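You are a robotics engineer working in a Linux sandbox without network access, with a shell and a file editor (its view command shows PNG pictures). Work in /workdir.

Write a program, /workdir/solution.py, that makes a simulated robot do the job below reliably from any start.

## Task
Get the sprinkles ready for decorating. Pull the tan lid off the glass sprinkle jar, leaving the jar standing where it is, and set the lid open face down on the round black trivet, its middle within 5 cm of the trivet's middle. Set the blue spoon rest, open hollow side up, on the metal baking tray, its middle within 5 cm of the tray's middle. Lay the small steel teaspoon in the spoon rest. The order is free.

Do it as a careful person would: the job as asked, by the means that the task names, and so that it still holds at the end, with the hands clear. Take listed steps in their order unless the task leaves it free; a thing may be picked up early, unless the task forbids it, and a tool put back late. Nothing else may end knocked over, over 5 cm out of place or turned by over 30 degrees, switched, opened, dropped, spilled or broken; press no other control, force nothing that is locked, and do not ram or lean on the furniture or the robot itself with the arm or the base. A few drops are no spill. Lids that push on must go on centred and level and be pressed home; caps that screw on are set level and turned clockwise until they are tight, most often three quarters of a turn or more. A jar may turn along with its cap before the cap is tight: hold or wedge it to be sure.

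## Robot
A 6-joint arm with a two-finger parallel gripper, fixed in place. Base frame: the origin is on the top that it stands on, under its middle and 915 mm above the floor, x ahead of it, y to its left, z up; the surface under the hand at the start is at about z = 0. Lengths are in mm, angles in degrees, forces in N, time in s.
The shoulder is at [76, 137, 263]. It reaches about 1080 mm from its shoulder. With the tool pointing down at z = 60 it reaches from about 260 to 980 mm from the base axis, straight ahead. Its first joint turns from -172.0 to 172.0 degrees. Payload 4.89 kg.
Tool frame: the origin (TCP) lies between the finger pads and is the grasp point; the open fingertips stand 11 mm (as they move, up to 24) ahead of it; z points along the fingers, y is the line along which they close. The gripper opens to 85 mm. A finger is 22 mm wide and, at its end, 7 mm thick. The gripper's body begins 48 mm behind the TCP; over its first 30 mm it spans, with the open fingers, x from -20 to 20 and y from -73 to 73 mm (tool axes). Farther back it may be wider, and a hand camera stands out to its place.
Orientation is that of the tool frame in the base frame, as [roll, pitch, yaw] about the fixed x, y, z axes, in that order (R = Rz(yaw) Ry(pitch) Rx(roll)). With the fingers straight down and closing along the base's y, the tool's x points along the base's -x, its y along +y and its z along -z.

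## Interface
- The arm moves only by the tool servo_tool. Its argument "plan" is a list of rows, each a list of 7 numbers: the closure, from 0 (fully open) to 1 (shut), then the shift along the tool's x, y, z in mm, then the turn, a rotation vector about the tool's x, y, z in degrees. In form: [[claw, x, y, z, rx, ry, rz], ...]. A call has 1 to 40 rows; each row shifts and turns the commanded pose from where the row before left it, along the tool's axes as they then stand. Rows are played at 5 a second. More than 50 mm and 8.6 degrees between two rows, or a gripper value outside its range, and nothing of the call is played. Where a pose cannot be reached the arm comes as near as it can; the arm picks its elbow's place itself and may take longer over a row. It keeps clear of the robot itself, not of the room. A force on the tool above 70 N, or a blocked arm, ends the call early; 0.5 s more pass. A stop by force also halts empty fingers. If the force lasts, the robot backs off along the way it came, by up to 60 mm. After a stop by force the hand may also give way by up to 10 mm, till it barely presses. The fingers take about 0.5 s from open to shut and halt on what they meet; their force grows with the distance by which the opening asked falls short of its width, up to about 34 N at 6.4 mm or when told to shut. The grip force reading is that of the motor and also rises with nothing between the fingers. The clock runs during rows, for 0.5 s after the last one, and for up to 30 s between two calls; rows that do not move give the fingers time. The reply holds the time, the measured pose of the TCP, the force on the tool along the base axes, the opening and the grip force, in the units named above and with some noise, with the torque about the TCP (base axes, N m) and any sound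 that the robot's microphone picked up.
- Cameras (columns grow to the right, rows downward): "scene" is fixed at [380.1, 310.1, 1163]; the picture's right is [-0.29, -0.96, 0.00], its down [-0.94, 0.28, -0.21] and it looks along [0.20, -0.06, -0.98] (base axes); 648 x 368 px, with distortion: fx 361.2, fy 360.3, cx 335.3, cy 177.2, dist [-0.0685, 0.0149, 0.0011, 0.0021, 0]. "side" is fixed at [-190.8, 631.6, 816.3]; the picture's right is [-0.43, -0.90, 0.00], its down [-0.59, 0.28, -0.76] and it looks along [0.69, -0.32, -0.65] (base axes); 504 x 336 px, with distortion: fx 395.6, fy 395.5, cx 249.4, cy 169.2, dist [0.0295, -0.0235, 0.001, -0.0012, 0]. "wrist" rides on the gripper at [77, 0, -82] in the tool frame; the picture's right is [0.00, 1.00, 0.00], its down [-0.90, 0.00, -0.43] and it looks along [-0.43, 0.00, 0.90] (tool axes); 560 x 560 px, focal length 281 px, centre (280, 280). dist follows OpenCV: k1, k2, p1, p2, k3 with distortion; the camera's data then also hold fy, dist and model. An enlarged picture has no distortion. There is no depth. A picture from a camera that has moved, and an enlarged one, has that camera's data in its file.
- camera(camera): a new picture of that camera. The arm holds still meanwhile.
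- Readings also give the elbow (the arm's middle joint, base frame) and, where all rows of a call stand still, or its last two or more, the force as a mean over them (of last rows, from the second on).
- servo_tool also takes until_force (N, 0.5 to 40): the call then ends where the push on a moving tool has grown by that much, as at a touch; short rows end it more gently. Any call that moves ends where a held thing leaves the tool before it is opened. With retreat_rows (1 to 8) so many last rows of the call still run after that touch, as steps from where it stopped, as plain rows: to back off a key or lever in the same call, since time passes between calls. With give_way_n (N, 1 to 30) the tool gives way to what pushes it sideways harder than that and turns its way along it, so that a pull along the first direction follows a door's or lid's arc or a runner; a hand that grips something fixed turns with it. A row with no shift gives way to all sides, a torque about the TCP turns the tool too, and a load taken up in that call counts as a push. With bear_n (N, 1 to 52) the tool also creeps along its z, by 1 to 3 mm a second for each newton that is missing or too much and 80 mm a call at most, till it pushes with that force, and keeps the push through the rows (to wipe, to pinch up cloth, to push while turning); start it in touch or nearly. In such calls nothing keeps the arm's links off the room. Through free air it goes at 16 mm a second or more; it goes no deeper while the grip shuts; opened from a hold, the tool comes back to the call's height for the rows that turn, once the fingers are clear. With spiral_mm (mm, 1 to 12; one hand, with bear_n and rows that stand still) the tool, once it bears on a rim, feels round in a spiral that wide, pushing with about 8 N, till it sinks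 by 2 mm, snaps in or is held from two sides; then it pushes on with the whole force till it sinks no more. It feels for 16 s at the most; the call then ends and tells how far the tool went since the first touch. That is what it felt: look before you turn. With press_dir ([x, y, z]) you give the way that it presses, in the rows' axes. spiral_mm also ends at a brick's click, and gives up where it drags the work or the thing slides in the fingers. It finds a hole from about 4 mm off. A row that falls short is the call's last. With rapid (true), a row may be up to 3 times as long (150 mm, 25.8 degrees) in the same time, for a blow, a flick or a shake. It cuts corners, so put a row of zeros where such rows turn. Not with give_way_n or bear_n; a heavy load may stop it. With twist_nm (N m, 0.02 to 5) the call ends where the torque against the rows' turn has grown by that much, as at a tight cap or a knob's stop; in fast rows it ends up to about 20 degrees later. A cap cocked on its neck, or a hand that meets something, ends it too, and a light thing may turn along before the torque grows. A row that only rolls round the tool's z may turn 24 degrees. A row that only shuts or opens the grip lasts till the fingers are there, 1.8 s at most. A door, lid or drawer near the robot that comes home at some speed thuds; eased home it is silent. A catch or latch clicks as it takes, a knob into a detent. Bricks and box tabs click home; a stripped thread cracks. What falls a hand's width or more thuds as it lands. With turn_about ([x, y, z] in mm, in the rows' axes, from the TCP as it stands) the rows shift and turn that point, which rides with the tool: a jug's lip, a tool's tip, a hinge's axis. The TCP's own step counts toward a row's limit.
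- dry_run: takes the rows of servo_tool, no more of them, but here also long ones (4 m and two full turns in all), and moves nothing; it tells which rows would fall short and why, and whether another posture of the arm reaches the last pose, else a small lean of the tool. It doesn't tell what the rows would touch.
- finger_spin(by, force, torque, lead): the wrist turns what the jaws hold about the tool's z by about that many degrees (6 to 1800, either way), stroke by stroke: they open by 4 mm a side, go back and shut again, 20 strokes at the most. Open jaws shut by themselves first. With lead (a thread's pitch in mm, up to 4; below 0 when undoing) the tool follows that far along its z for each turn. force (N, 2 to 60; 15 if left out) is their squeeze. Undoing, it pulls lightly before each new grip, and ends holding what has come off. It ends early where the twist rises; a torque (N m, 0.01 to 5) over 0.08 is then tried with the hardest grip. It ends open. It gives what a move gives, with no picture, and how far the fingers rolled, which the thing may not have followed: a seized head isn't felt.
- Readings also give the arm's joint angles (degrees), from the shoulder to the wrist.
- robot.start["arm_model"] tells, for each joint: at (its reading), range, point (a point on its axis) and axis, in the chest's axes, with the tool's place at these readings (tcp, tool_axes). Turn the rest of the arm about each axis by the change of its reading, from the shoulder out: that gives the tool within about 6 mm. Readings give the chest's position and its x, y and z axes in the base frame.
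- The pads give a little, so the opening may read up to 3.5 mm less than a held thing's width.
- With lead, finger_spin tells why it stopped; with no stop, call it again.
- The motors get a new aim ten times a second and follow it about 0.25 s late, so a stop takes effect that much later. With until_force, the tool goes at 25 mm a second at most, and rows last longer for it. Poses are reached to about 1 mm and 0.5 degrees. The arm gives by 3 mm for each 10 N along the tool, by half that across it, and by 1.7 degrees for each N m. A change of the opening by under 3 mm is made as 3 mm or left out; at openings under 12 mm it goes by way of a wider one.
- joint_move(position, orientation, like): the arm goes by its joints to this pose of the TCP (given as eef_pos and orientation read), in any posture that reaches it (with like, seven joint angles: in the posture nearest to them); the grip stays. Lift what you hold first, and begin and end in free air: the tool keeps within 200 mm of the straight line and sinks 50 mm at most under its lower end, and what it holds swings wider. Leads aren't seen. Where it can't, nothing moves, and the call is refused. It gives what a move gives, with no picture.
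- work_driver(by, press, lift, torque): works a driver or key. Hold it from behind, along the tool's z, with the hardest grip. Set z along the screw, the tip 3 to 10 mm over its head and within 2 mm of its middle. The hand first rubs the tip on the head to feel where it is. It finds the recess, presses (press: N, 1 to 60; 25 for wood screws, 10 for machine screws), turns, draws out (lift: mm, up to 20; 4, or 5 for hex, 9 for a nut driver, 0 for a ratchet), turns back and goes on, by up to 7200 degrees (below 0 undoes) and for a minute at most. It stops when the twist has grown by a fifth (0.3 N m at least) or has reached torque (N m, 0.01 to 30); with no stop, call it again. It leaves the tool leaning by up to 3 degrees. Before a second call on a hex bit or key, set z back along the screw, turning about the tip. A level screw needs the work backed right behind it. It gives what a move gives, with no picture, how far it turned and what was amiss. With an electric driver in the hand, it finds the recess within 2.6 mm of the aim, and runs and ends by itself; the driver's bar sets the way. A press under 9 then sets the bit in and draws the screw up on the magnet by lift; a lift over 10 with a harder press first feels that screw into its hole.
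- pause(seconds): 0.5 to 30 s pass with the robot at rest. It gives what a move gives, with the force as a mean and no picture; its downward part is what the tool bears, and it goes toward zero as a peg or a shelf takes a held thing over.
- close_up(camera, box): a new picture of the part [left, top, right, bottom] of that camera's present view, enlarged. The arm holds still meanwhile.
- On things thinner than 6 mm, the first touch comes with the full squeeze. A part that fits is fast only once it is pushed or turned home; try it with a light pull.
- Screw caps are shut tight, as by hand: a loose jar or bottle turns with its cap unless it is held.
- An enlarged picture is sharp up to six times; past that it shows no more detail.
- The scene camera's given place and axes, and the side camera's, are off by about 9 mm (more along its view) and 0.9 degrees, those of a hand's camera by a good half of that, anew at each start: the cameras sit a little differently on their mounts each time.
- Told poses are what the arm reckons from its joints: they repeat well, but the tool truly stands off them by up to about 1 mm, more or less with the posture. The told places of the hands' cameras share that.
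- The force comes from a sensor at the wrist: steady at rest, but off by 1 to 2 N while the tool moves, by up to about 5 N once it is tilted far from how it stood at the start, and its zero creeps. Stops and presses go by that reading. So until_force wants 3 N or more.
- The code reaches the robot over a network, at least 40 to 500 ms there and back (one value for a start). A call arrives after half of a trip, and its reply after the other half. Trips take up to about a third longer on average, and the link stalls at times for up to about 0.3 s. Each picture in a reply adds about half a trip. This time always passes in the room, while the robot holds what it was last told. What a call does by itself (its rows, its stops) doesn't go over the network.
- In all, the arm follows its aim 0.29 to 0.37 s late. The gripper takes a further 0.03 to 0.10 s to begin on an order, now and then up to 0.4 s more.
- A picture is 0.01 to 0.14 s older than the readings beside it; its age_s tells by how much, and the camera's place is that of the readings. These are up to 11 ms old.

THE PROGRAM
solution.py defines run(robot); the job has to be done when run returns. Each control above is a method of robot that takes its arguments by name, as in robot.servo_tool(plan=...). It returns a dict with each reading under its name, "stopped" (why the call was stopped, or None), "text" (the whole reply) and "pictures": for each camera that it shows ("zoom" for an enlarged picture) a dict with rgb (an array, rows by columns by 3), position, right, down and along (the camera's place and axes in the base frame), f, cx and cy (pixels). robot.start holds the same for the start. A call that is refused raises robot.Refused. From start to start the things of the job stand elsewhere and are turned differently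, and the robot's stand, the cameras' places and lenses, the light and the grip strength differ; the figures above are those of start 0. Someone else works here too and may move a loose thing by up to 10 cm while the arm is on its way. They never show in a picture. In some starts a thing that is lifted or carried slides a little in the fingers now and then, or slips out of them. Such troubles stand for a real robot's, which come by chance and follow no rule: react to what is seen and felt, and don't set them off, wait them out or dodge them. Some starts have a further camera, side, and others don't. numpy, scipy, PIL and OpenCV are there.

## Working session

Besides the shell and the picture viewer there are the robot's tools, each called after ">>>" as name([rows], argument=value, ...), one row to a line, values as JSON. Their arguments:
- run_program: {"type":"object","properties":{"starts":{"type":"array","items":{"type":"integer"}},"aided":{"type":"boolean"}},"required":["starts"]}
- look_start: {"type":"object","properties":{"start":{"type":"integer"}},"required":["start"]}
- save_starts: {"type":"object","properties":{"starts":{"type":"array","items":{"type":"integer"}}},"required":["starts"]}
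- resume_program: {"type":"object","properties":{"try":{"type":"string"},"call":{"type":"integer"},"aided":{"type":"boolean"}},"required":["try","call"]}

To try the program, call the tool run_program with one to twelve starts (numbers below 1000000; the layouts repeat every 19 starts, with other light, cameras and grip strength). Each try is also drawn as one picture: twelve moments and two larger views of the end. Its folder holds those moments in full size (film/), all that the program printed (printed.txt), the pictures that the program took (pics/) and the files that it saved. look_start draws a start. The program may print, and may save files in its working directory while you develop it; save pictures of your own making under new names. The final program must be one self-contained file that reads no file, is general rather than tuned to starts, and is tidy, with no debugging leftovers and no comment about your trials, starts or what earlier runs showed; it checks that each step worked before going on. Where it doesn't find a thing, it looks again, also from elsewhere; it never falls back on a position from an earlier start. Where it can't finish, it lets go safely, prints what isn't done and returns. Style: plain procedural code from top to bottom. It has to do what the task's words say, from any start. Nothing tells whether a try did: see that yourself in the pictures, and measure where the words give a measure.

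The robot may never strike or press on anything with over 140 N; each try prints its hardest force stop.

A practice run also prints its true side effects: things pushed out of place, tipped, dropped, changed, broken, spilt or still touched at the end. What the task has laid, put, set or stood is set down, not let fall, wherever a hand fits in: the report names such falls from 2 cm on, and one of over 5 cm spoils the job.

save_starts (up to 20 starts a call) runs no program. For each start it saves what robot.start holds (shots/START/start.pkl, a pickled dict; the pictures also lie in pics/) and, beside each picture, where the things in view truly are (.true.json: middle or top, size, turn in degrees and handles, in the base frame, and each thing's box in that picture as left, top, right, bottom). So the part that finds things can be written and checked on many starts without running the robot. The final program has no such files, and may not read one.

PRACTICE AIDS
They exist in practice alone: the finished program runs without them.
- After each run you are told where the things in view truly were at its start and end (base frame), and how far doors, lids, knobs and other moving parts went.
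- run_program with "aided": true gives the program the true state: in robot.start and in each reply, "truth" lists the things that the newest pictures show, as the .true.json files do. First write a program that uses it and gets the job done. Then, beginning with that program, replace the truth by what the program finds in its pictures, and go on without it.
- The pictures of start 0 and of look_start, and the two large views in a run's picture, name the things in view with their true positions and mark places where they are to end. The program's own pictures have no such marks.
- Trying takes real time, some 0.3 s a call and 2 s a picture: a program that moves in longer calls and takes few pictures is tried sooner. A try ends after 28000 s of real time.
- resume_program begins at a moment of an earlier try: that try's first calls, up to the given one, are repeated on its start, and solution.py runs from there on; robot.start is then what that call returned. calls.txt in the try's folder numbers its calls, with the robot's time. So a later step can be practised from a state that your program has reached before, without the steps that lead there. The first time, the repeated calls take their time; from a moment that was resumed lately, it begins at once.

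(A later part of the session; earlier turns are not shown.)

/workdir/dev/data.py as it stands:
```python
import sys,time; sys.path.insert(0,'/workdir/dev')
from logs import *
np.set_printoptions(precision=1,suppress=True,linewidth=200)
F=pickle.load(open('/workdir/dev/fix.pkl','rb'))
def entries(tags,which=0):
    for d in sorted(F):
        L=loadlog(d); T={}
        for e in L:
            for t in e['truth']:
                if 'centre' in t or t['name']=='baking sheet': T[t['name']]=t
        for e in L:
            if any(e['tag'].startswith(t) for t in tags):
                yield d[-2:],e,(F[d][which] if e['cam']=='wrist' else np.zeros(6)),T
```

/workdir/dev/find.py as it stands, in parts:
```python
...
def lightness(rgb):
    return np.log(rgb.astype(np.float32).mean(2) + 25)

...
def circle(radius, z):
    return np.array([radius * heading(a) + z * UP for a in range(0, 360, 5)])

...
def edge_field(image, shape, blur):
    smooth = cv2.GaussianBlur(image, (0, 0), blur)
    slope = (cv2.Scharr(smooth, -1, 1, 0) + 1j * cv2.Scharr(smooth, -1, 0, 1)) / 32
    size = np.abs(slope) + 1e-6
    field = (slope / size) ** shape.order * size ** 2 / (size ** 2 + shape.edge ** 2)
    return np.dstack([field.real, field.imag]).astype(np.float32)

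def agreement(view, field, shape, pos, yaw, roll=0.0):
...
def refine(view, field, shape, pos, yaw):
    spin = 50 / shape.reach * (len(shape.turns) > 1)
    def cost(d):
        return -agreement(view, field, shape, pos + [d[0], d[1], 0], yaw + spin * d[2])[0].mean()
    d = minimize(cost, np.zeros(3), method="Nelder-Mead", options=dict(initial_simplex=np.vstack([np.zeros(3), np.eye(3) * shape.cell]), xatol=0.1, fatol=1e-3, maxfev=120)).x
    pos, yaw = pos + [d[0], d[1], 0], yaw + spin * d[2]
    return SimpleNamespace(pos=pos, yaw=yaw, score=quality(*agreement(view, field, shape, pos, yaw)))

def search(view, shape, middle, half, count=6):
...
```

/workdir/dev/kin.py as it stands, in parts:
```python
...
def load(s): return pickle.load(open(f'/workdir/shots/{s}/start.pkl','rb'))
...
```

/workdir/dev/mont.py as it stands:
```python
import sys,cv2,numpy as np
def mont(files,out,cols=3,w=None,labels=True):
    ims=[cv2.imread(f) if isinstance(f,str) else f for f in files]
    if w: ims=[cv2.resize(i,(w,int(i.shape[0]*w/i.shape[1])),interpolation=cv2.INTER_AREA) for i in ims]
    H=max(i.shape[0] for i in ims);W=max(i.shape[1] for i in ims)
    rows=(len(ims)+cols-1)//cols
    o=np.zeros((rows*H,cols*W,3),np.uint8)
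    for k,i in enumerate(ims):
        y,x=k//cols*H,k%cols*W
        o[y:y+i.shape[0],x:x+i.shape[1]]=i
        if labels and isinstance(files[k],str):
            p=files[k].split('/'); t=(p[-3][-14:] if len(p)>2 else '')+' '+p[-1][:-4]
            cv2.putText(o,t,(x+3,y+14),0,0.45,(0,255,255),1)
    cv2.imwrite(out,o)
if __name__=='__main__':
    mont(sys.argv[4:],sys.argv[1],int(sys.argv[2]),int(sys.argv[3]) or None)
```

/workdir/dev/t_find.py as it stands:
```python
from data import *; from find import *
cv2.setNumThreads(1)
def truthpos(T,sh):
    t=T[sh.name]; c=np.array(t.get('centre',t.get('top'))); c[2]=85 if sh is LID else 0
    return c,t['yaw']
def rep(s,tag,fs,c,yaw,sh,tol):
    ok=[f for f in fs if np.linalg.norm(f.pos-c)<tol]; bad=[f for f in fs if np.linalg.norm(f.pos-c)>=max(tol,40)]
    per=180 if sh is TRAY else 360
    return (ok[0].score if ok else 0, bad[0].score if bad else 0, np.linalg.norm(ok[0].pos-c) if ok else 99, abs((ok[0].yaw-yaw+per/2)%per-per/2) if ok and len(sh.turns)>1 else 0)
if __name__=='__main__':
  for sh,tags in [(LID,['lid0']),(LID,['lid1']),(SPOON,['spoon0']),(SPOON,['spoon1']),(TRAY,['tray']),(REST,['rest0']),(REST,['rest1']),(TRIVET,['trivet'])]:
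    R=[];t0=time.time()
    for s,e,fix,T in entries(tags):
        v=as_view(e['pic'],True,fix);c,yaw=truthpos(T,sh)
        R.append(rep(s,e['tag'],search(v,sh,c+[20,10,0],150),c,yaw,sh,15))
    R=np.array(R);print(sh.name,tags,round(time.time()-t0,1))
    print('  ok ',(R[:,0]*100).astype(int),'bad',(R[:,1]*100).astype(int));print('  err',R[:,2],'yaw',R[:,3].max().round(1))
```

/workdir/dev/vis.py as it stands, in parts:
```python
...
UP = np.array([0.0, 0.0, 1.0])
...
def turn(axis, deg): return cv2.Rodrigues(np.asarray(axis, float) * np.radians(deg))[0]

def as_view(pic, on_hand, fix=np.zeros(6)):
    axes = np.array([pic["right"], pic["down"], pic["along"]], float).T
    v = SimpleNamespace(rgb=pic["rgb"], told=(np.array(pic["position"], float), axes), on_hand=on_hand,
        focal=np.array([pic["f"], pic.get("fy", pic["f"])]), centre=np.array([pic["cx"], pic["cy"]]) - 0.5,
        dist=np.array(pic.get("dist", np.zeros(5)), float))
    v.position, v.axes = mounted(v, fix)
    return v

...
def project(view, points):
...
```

View /tmp/m.png

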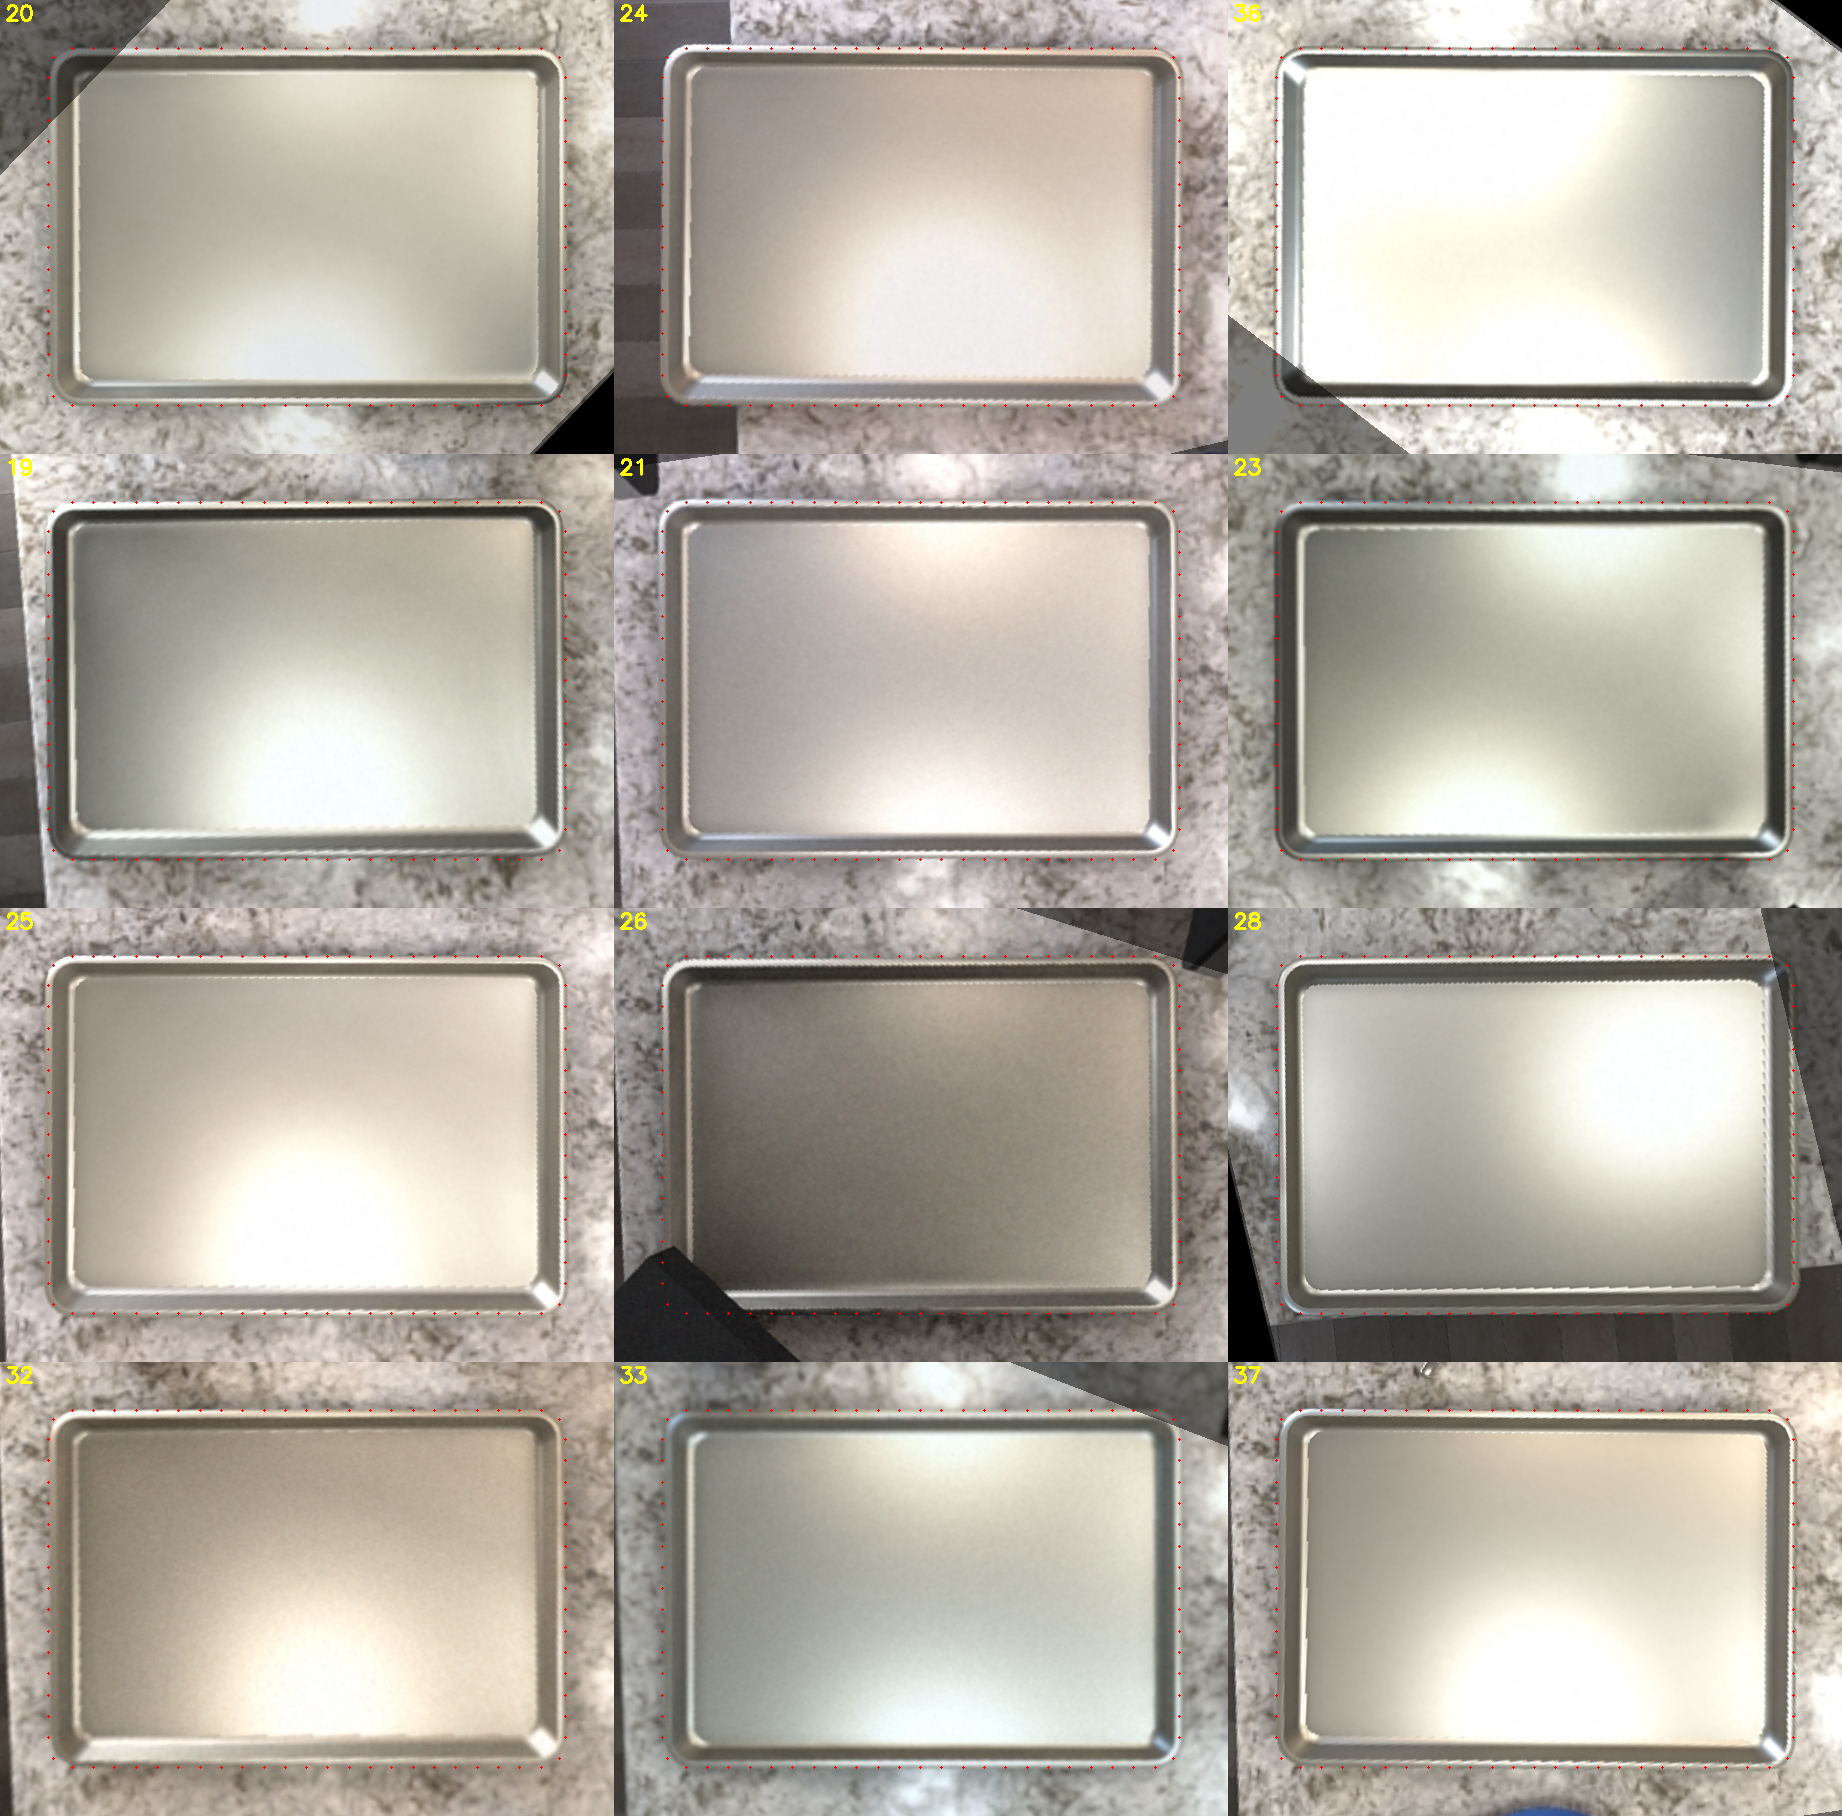

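```bash
cd /workdir/dev; cat > t_sp.py <<'E'
from t_find import *
from mont import mont
def patch(v,c,yaw,sh,cell=0.5,hx=90,hy=30,z=8):
    ticks=np.arange(-hx,hx,cell); ty=np.arange(-hy,hy,cell)
    g=np.stack([*np.meshgrid(ticks,ty),np.full((len(ty),len(ticks)),z)],-1)@turn(UP,yaw).T+c
    px,seen=project(v,g)
    im=cv2.remap(v.rgb,px.astype(np.float32),None,cv2.INTER_CUBIC)[...,::-1].copy(); im[~seen]//=2
    for p in sh.points[::5]: cv2.circle(im,(int((p[0]+hx)/cell),int((p[1]+hy)/cell)),0,(0,0,255),-1)
    return im
if __name__=='__main__':
  ims=[]
  for s,e,fix,T in entries(['spoon0','spoon1']):
    v=as_view(e['pic'],True,fix);c,yaw=truthpos(T,SPOON)
    fs=search(v,SPOON,c+[20,10,0],150)
    ok=[f for f in fs if np.linalg.norm(f.pos-c)<15][:1]; bad=[f for f in fs if np.linalg.norm(f.pos-c)>40][:1]
    for f in ok+bad:
        im=patch(v,f.pos,f.yaw,SPOON); cv2.putText(im,f"{s} {f.score:.2f}",(5,15),0,0.5,(0,255,255),1); ims.append(im)
  mont(ims,'/tmp/m.png',4)
E
python3 t_sp.py
```

```text
(no output)
```

View /tmp/m.png

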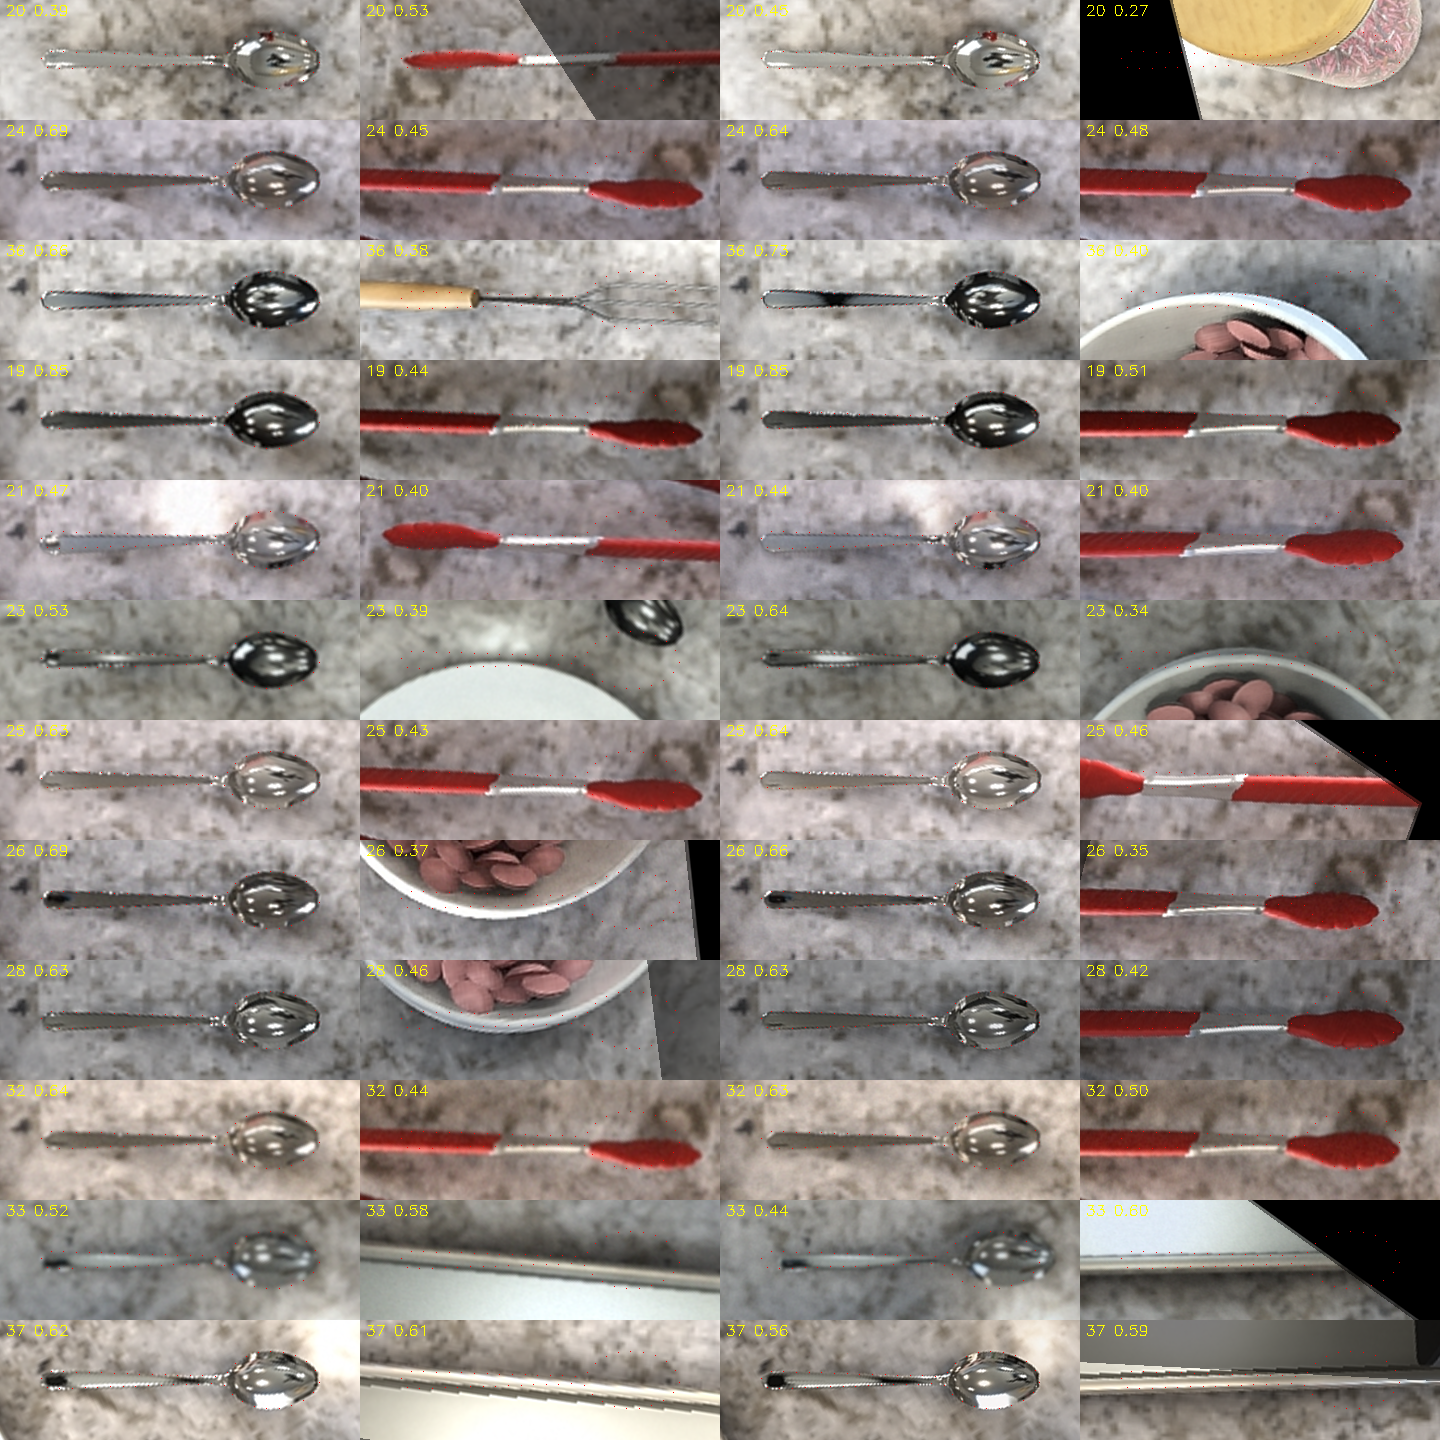

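```bash
cd /workdir/dev; cat > t_sp2.py <<'E'
from t_sp import *
import pickle
out=[]
t0=time.time()
for s,e,fix,T in entries(['spoon','cal','lid','tile','rest0','trivet','tray']):
    hand=e['cam']=='wrist'
    v=as_view(e['pic'],hand,fix);c,yaw=truthpos(T,SPOON)
    mid=v.position-v.axes[:,2]*v.position[2]/v.axes[2,2]
    if hand: mid=v.position+(v.axes@[0,-.2,1])*v.position[2]/-(v.axes@[0,-.2,1])[2]
    else:
        r=v.axes@[(324-v.centre[0])/v.focal[0],(184-v.centre[1])/v.focal[1],1]; mid=v.position-r*v.position[2]/r[2]
    mid[2]=0
    SPOON.cell=1.6;SPOON.turns=range(0,360,4)
    fs=search(v,SPOON,mid,300 if hand else 480,count=14)
    vis_=project(v,SPOON.points@turn(UP,yaw).T+c)[1].mean()
    for f in fs:
        ok=np.linalg.norm(f.pos-c)<(12 if hand else 45) and abs((f.yaw-yaw+180)%360-180)<10
        out.append(dict(s=s,tag=e['tag'],ok=ok,pos=f.pos,yaw=f.yaw,score=f.score,d=np.linalg.norm(f.pos-c)))
    if vis_>.95 and not any(o['ok'] for o in out[len(out)-len(fs):]) and np.linalg.norm(c-mid)<(300 if hand else 480): print('missed',s,e['tag'])
pickle.dump(out,open('spc.pkl','wb'));print(len(out),time.time()-t0)
E
timeout 570 python3 t_sp2.py
```

```text
missed 20 cal0
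missed 20 cal1
missed 20 lid1
missed 20 spoon0
missed 24 lid0
missed 21 lid0
missed 21 spoon1
missed 21 tile20
missed 25 lid0
missed 26 cal0
missed 26 cal1
missed 26 tile10
missed 28 lid0
missed 28 lid1
missed 32 lid0
missed 33 spoon0
missed 33 tile11
missed 37 cal0
missed 37 spoon0
missed 37 tile12
3192 389.87074875831604
```

```bash
cd /workdir/dev; cat > t_sp3.py <<'E'
from t_sp import *
import pickle,collections
C=pickle.load(open('spc.pkl','rb'))
by=collections.defaultdict(list)
for c in C: by[c['s'],c['tag']].append(c)
P=SPOON.points
handle=(P[:,0]<18)&(P[:,0]>-62); bowl=P[:,0]>24; cross=bowl&(np.abs(SPOON.inward[:,0])>.45)
gx=np.r_[np.arange(-110,-78,2)]; G1=SimpleNamespace(points=np.array([[x,y,8] for x in gx for y in (-4,-2,0,2,4)],float),order=2,wall=0); G1.along=np.tile([1.,0,0],(len(G1.points),1));G1.inward=np.cross(UP,G1.along)
G2=SimpleNamespace(**vars(G1)); G2.points=G1.points*[-1,1,1]
X,Y=np.meshgrid(np.arange(-80,90,1.),np.arange(-30,30.5,1.)); E=np.hypot((X-47)/22,Y/14); G=np.stack([X,Y,X*0+8],-1)
ins=E<.9; ring=(E>1.25)&(E<1.9)&(X>30); hin=(np.abs(Y)<2.5)&(X<20)&(X>-62)
rows=[]
for s,e,fix,T in entries(['spoon','cal','lid','tile','rest0','trivet','tray']):
    hand=e['cam']=='wrist'
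    v=as_view(e['pic'],hand,fix);c,yaw=truthpos(T,SPOON)
    L=lightness(v.rgb); fld=edge_field(L,SPOON,.8)
    cs=by[s,e['tag']]
    if not any(k['ok'] for k in cs) and project(v,P@turn(UP,yaw).T+c)[1].mean()>.95 and hand:
        f=refine(v,fld,SPOON,c,yaw); cs=cs+[dict(s=s,tag=e['tag'],ok=True,pos=f.pos,yaw=f.yaw,score=f.score,d=0)]
    dog=np.abs(cv2.GaussianBlur(L,(0,0),.7)-cv2.GaussianBlur(L,(0,0),1.6))
    rgb=v.rgb.astype(np.float32)+25; chroma=np.log(rgb[...,0]/rgb[...,2]); red=np.log(rgb[...,0]/rgb[...,1])
    for k in cs:
        m,seen=agreement(v,fld,SPOON,k['pos'],k['yaw'])
        if seen.mean()<.95: continue
        px=project(v,G@turn(UP,k['yaw']).T+k['pos'])[0].astype(np.float32)
        d,ch,rd,l=[cv2.remap(i,px,None,cv2.INTER_LINEAR,borderMode=cv2.BORDER_REPLICATE) for i in (dog,chroma,red,L)]
        k.update(hand=hand,mmpx=np.linalg.norm(k['pos']-v.position)/v.focal[0],h=m[handle].mean(),b=m[bowl].mean(),x=m[cross].mean(),g1=agreement(v,fld,G1,k['pos'],k['yaw'])[0].mean(),g2=agreement(v,fld,G2,k['pos'],k['yaw'])[0].mean(),
            sp=np.log(d[ins].mean()/d[ring].mean()),spa=d[ins].mean(),ch=max(abs(ch[ins].mean()-np.median(chroma)),abs(ch[hin].mean()-np.median(chroma))),red=max(abs(rd[ins].mean()-np.median(red)),abs(rd[hin].mean()-np.median(red))),dl=l[ins].mean()-l[ring].mean())
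        rows.append(k)
pickle.dump(rows,open('spf.pkl','wb'))
for hand in (1,0):
  print('hand',hand)
  for f in 'score h b x g1 g2 sp spa ch red dl mmpx'.split():
    a=np.array([r[f] for r in rows if r['ok'] and r['hand']==hand]); b=np.array([r[f] for r in rows if r['d']>60 and r['hand']==hand])
    print(f,len(a),np.percentile(a,[0,5,25,50,95,100]).round(2).tolist(),len(b),np.percentile(b,[0,5,50,75,95,99,100]).round(2).tolist())
E
timeout 570 python3 t_sp3.py
```

```text
hand 1
score 47 [0.13, 0.22, 0.44, 0.5, 0.76, 0.85] 1337 [0.06, 0.22, 0.46, 0.52, 0.58, 0.62, 0.7]
h 47 [0.3, 0.41, 0.54, 0.69, 0.9, 0.94] 1337 [0.21, 0.44, 0.84, 0.92, 0.96, 0.97, 0.98]
b 47 [-0.06, 0.23, 0.48, 0.6, 0.86, 0.91] 1337 [-0.06, 0.07, 0.28, 0.35, 0.45, 0.52, 0.81]
x 47 [-0.15, 0.13, 0.46, 0.6, 0.83, 0.87] 1337 [-0.16, -0.02, 0.18, 0.28, 0.39, 0.53, 0.78]
g1 47 [-0.32, -0.17, -0.06, -0.01, 0.1, 0.2] 1337 [-0.37, -0.08, 0.54, 0.78, 0.89, 0.93, 0.95]
g2 47 [-0.15, -0.12, -0.09, -0.03, 0.12, 0.27] 1337 [-0.51, -0.13, 0.12, 0.47, 0.78, 0.88, 0.92]
sp 47 [0.16, 0.95, 1.32, 1.49, 2.11, 2.15] 1337 [-1.38, -0.36, 0.55, 0.79, 1.02, 1.2, 1.55]
spa 47 [0.01, 0.05, 0.06, 0.07, 0.13, 0.15] 1337 [0.0, 0.01, 0.04, 0.06, 0.09, 0.11, 0.14]
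ch 47 [0.01, 0.02, 0.02, 0.03, 0.09, 0.43] 1337 [0.0, 0.01, 0.05, 0.08, 0.7, 0.95, 1.07]
red 47 [0.0, 0.0, 0.01, 0.02, 0.05, 0.11] 1337 [0.0, 0.0, 0.02, 0.03, 0.6, 0.85, 0.94]
dl 47 [-0.84, -0.74, -0.49, -0.3, -0.14, 0.01] 1337 [-1.25, -0.43, -0.13, -0.02, 0.16, 0.36, 0.48]
mmpx 47 [0.8, 0.83, 0.95, 1.12, 1.82, 2.01] 1337 [0.84, 1.01, 1.33, 1.53, 1.71, 1.83, 2.16]
hand 0
score 10 [0.48, 0.49, 0.52, 0.55, 0.82, 0.83] 1260 [0.13, 0.21, 0.4, 0.48, 0.57, 0.61, 0.66]
h 10 [0.49, 0.6, 0.75, 0.8, 0.87, 0.88] 1260 [0.24, 0.48, 0.77, 0.87, 0.94, 0.96, 0.98]
b 10 [0.3, 0.34, 0.48, 0.61, 0.95, 0.95] 1260 [-0.05, 0.01, 0.23, 0.33, 0.45, 0.56, 0.66]
x 10 [0.37, 0.39, 0.57, 0.7, 0.95, 0.95] 1260 [-0.16, -0.04, 0.15, 0.25, 0.42, 0.6, 0.71]
g1 10 [-0.14, -0.1, -0.03, 0.0, 0.07, 0.08] 1260 [-0.48, -0.08, 0.44, 0.7, 0.87, 0.92, 0.94]
g2 10 [-0.14, -0.11, -0.04, 0.03, 0.22, 0.33] 1260 [-0.39, -0.14, 0.16, 0.54, 0.75, 0.88, 0.93]
sp 10 [0.81, 0.86, 1.05, 1.23, 2.42, 2.49] 1260 [-2.33, -0.48, 0.64, 0.9, 1.15, 1.54, 2.53]
spa 10 [0.05, 0.05, 0.06, 0.1, 0.16, 0.16] 1260 [0.0, 0.01, 0.04, 0.06, 0.11, 0.14, 0.19]
ch 10 [0.01, 0.02, 0.02, 0.04, 0.09, 0.1] 1260 [0.0, 0.01, 0.05, 0.11, 0.51, 0.87, 0.99]
red 10 [0.0, 0.01, 0.02, 0.03, 0.05, 0.06] 1260 [0.0, 0.01, 0.03, 0.06, 0.47, 0.81, 0.91]
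dl 10 [-0.93, -0.93, -0.79, -0.42, -0.18, -0.15] 1260 [-0.9, -0.37, -0.07, 0.03, 0.24, 0.44, 0.62]
mmpx 10 [1.04, 1.05, 1.11, 1.5, 1.82, 1.92] 1260 [0.92, 0.98, 1.43, 1.88, 2.41, 2.67, 2.8]
```

```bash
cd /workdir/dev; cat > t_sp4.py <<'E'
from t_sp import *
import pickle
R=pickle.load(open('spf.pkl','rb'))
def sc(r): return np.sqrt(max(0,r['h'])*max(0,(r['b']+r['x'])/2))*np.clip(1.15-1.5*max(r['g1'],r['g2']),0,1)*np.clip(r['sp'],0,1)*np.clip(2-r['red']/.12,0,1)
for r in R: r['q']=sc(r)
ok=sorted([r for r in R if r['ok']],key=lambda r:r['q']); bad=sorted([r for r in R if r['d']>60],key=lambda r:-r['q'])
print([round(r['q'],2) for r in ok]); print([round(r['q'],2) for r in bad[:40]])
sel=ok[:12]+bad[:28]
ims={}
for s,e,fix,T in entries(['']):
    for i,r in enumerate(sel):
        if r['s']==s and r['tag']==e['tag']:
            im=patch(as_view(e['pic'],e['cam']=='wrist',fix),r['pos'],r['yaw'],SPOON); cv2.putText(im,f"{s} {r['tag']} {r['q']:.2f} h{r['h']:.2f} b{r['b']:.2f} sp{r['sp']:.1f}",(5,15),0,0.5,(0,255,255),1); ims[i]=im
mont([ims[i] for i in sorted(ims)],'/tmp/m.png',4)
E
timeout 570 python3 t_sp4.py
```

```text
[np.float64(0.0), np.float64(0.02), np.float64(0.28), np.float64(0.34), np.float64(0.35), np.float64(0.36), np.float64(0.44), np.float64(0.47), np.float64(0.49), np.float64(0.49), np.float64(0.51), np.float64(0.52), np.float64(0.52), np.float64(0.53), np.float64(0.53), np.float64(0.54), np.float64(0.54), np.float64(0.55), np.float64(0.55), np.float64(0.56), np.float64(0.57), np.float64(0.57), np.float64(0.57), np.float64(0.59), np.float64(0.59), np.float64(0.6), np.float64(0.61), np.float64(0.62), np.float64(0.62), np.float64(0.66), np.float64(0.67), np.float64(0.67), np.float64(0.67), np.float64(0.67), np.float64(0.67), np.float64(0.69), np.float64(0.7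), np.float64(0.7), np.float64(0.7), np.float64(0.7), np.float64(0.71), np.float64(0.72), np.float64(0.73), np.float64(0.73), np.float64(0.76), np.float64(0.76), np.float64(0.76), np.float64(0.77), np.float64(0.78), np.float64(0.79), np.float64(0.81), np.float64(0.83), np.float64(0.87), np.float64(0.87), np.float64(0.88), np.float64(0.91), np.float64(0.92)]
[np.float64(0.67), np.float64(0.57), np.float64(0.53), np.float64(0.53), np.float64(0.52), np.float64(0.52), np.float64(0.52), np.float64(0.46), np.float64(0.46), np.float64(0.45), np.float64(0.44), np.float64(0.43), np.float64(0.42), np.float64(0.41), np.float64(0.38), np.float64(0.38), np.float64(0.37), np.float64(0.37), np.float64(0.37), np.float64(0.35), np.float64(0.35), np.float64(0.35), np.float64(0.34), np.float64(0.34), np.float64(0.33), np.float64(0.32), np.float64(0.32), np.float64(0.32), np.float64(0.31), np.float64(0.31), np.float64(0.31), np.float64(0.3), np.float64(0.3), np.float64(0.29), np.float64(0.29), np.float64(0.29), np.float64(0.29), np.float64(0.29), np.float64(0.29), np.float64(0.29)]
```

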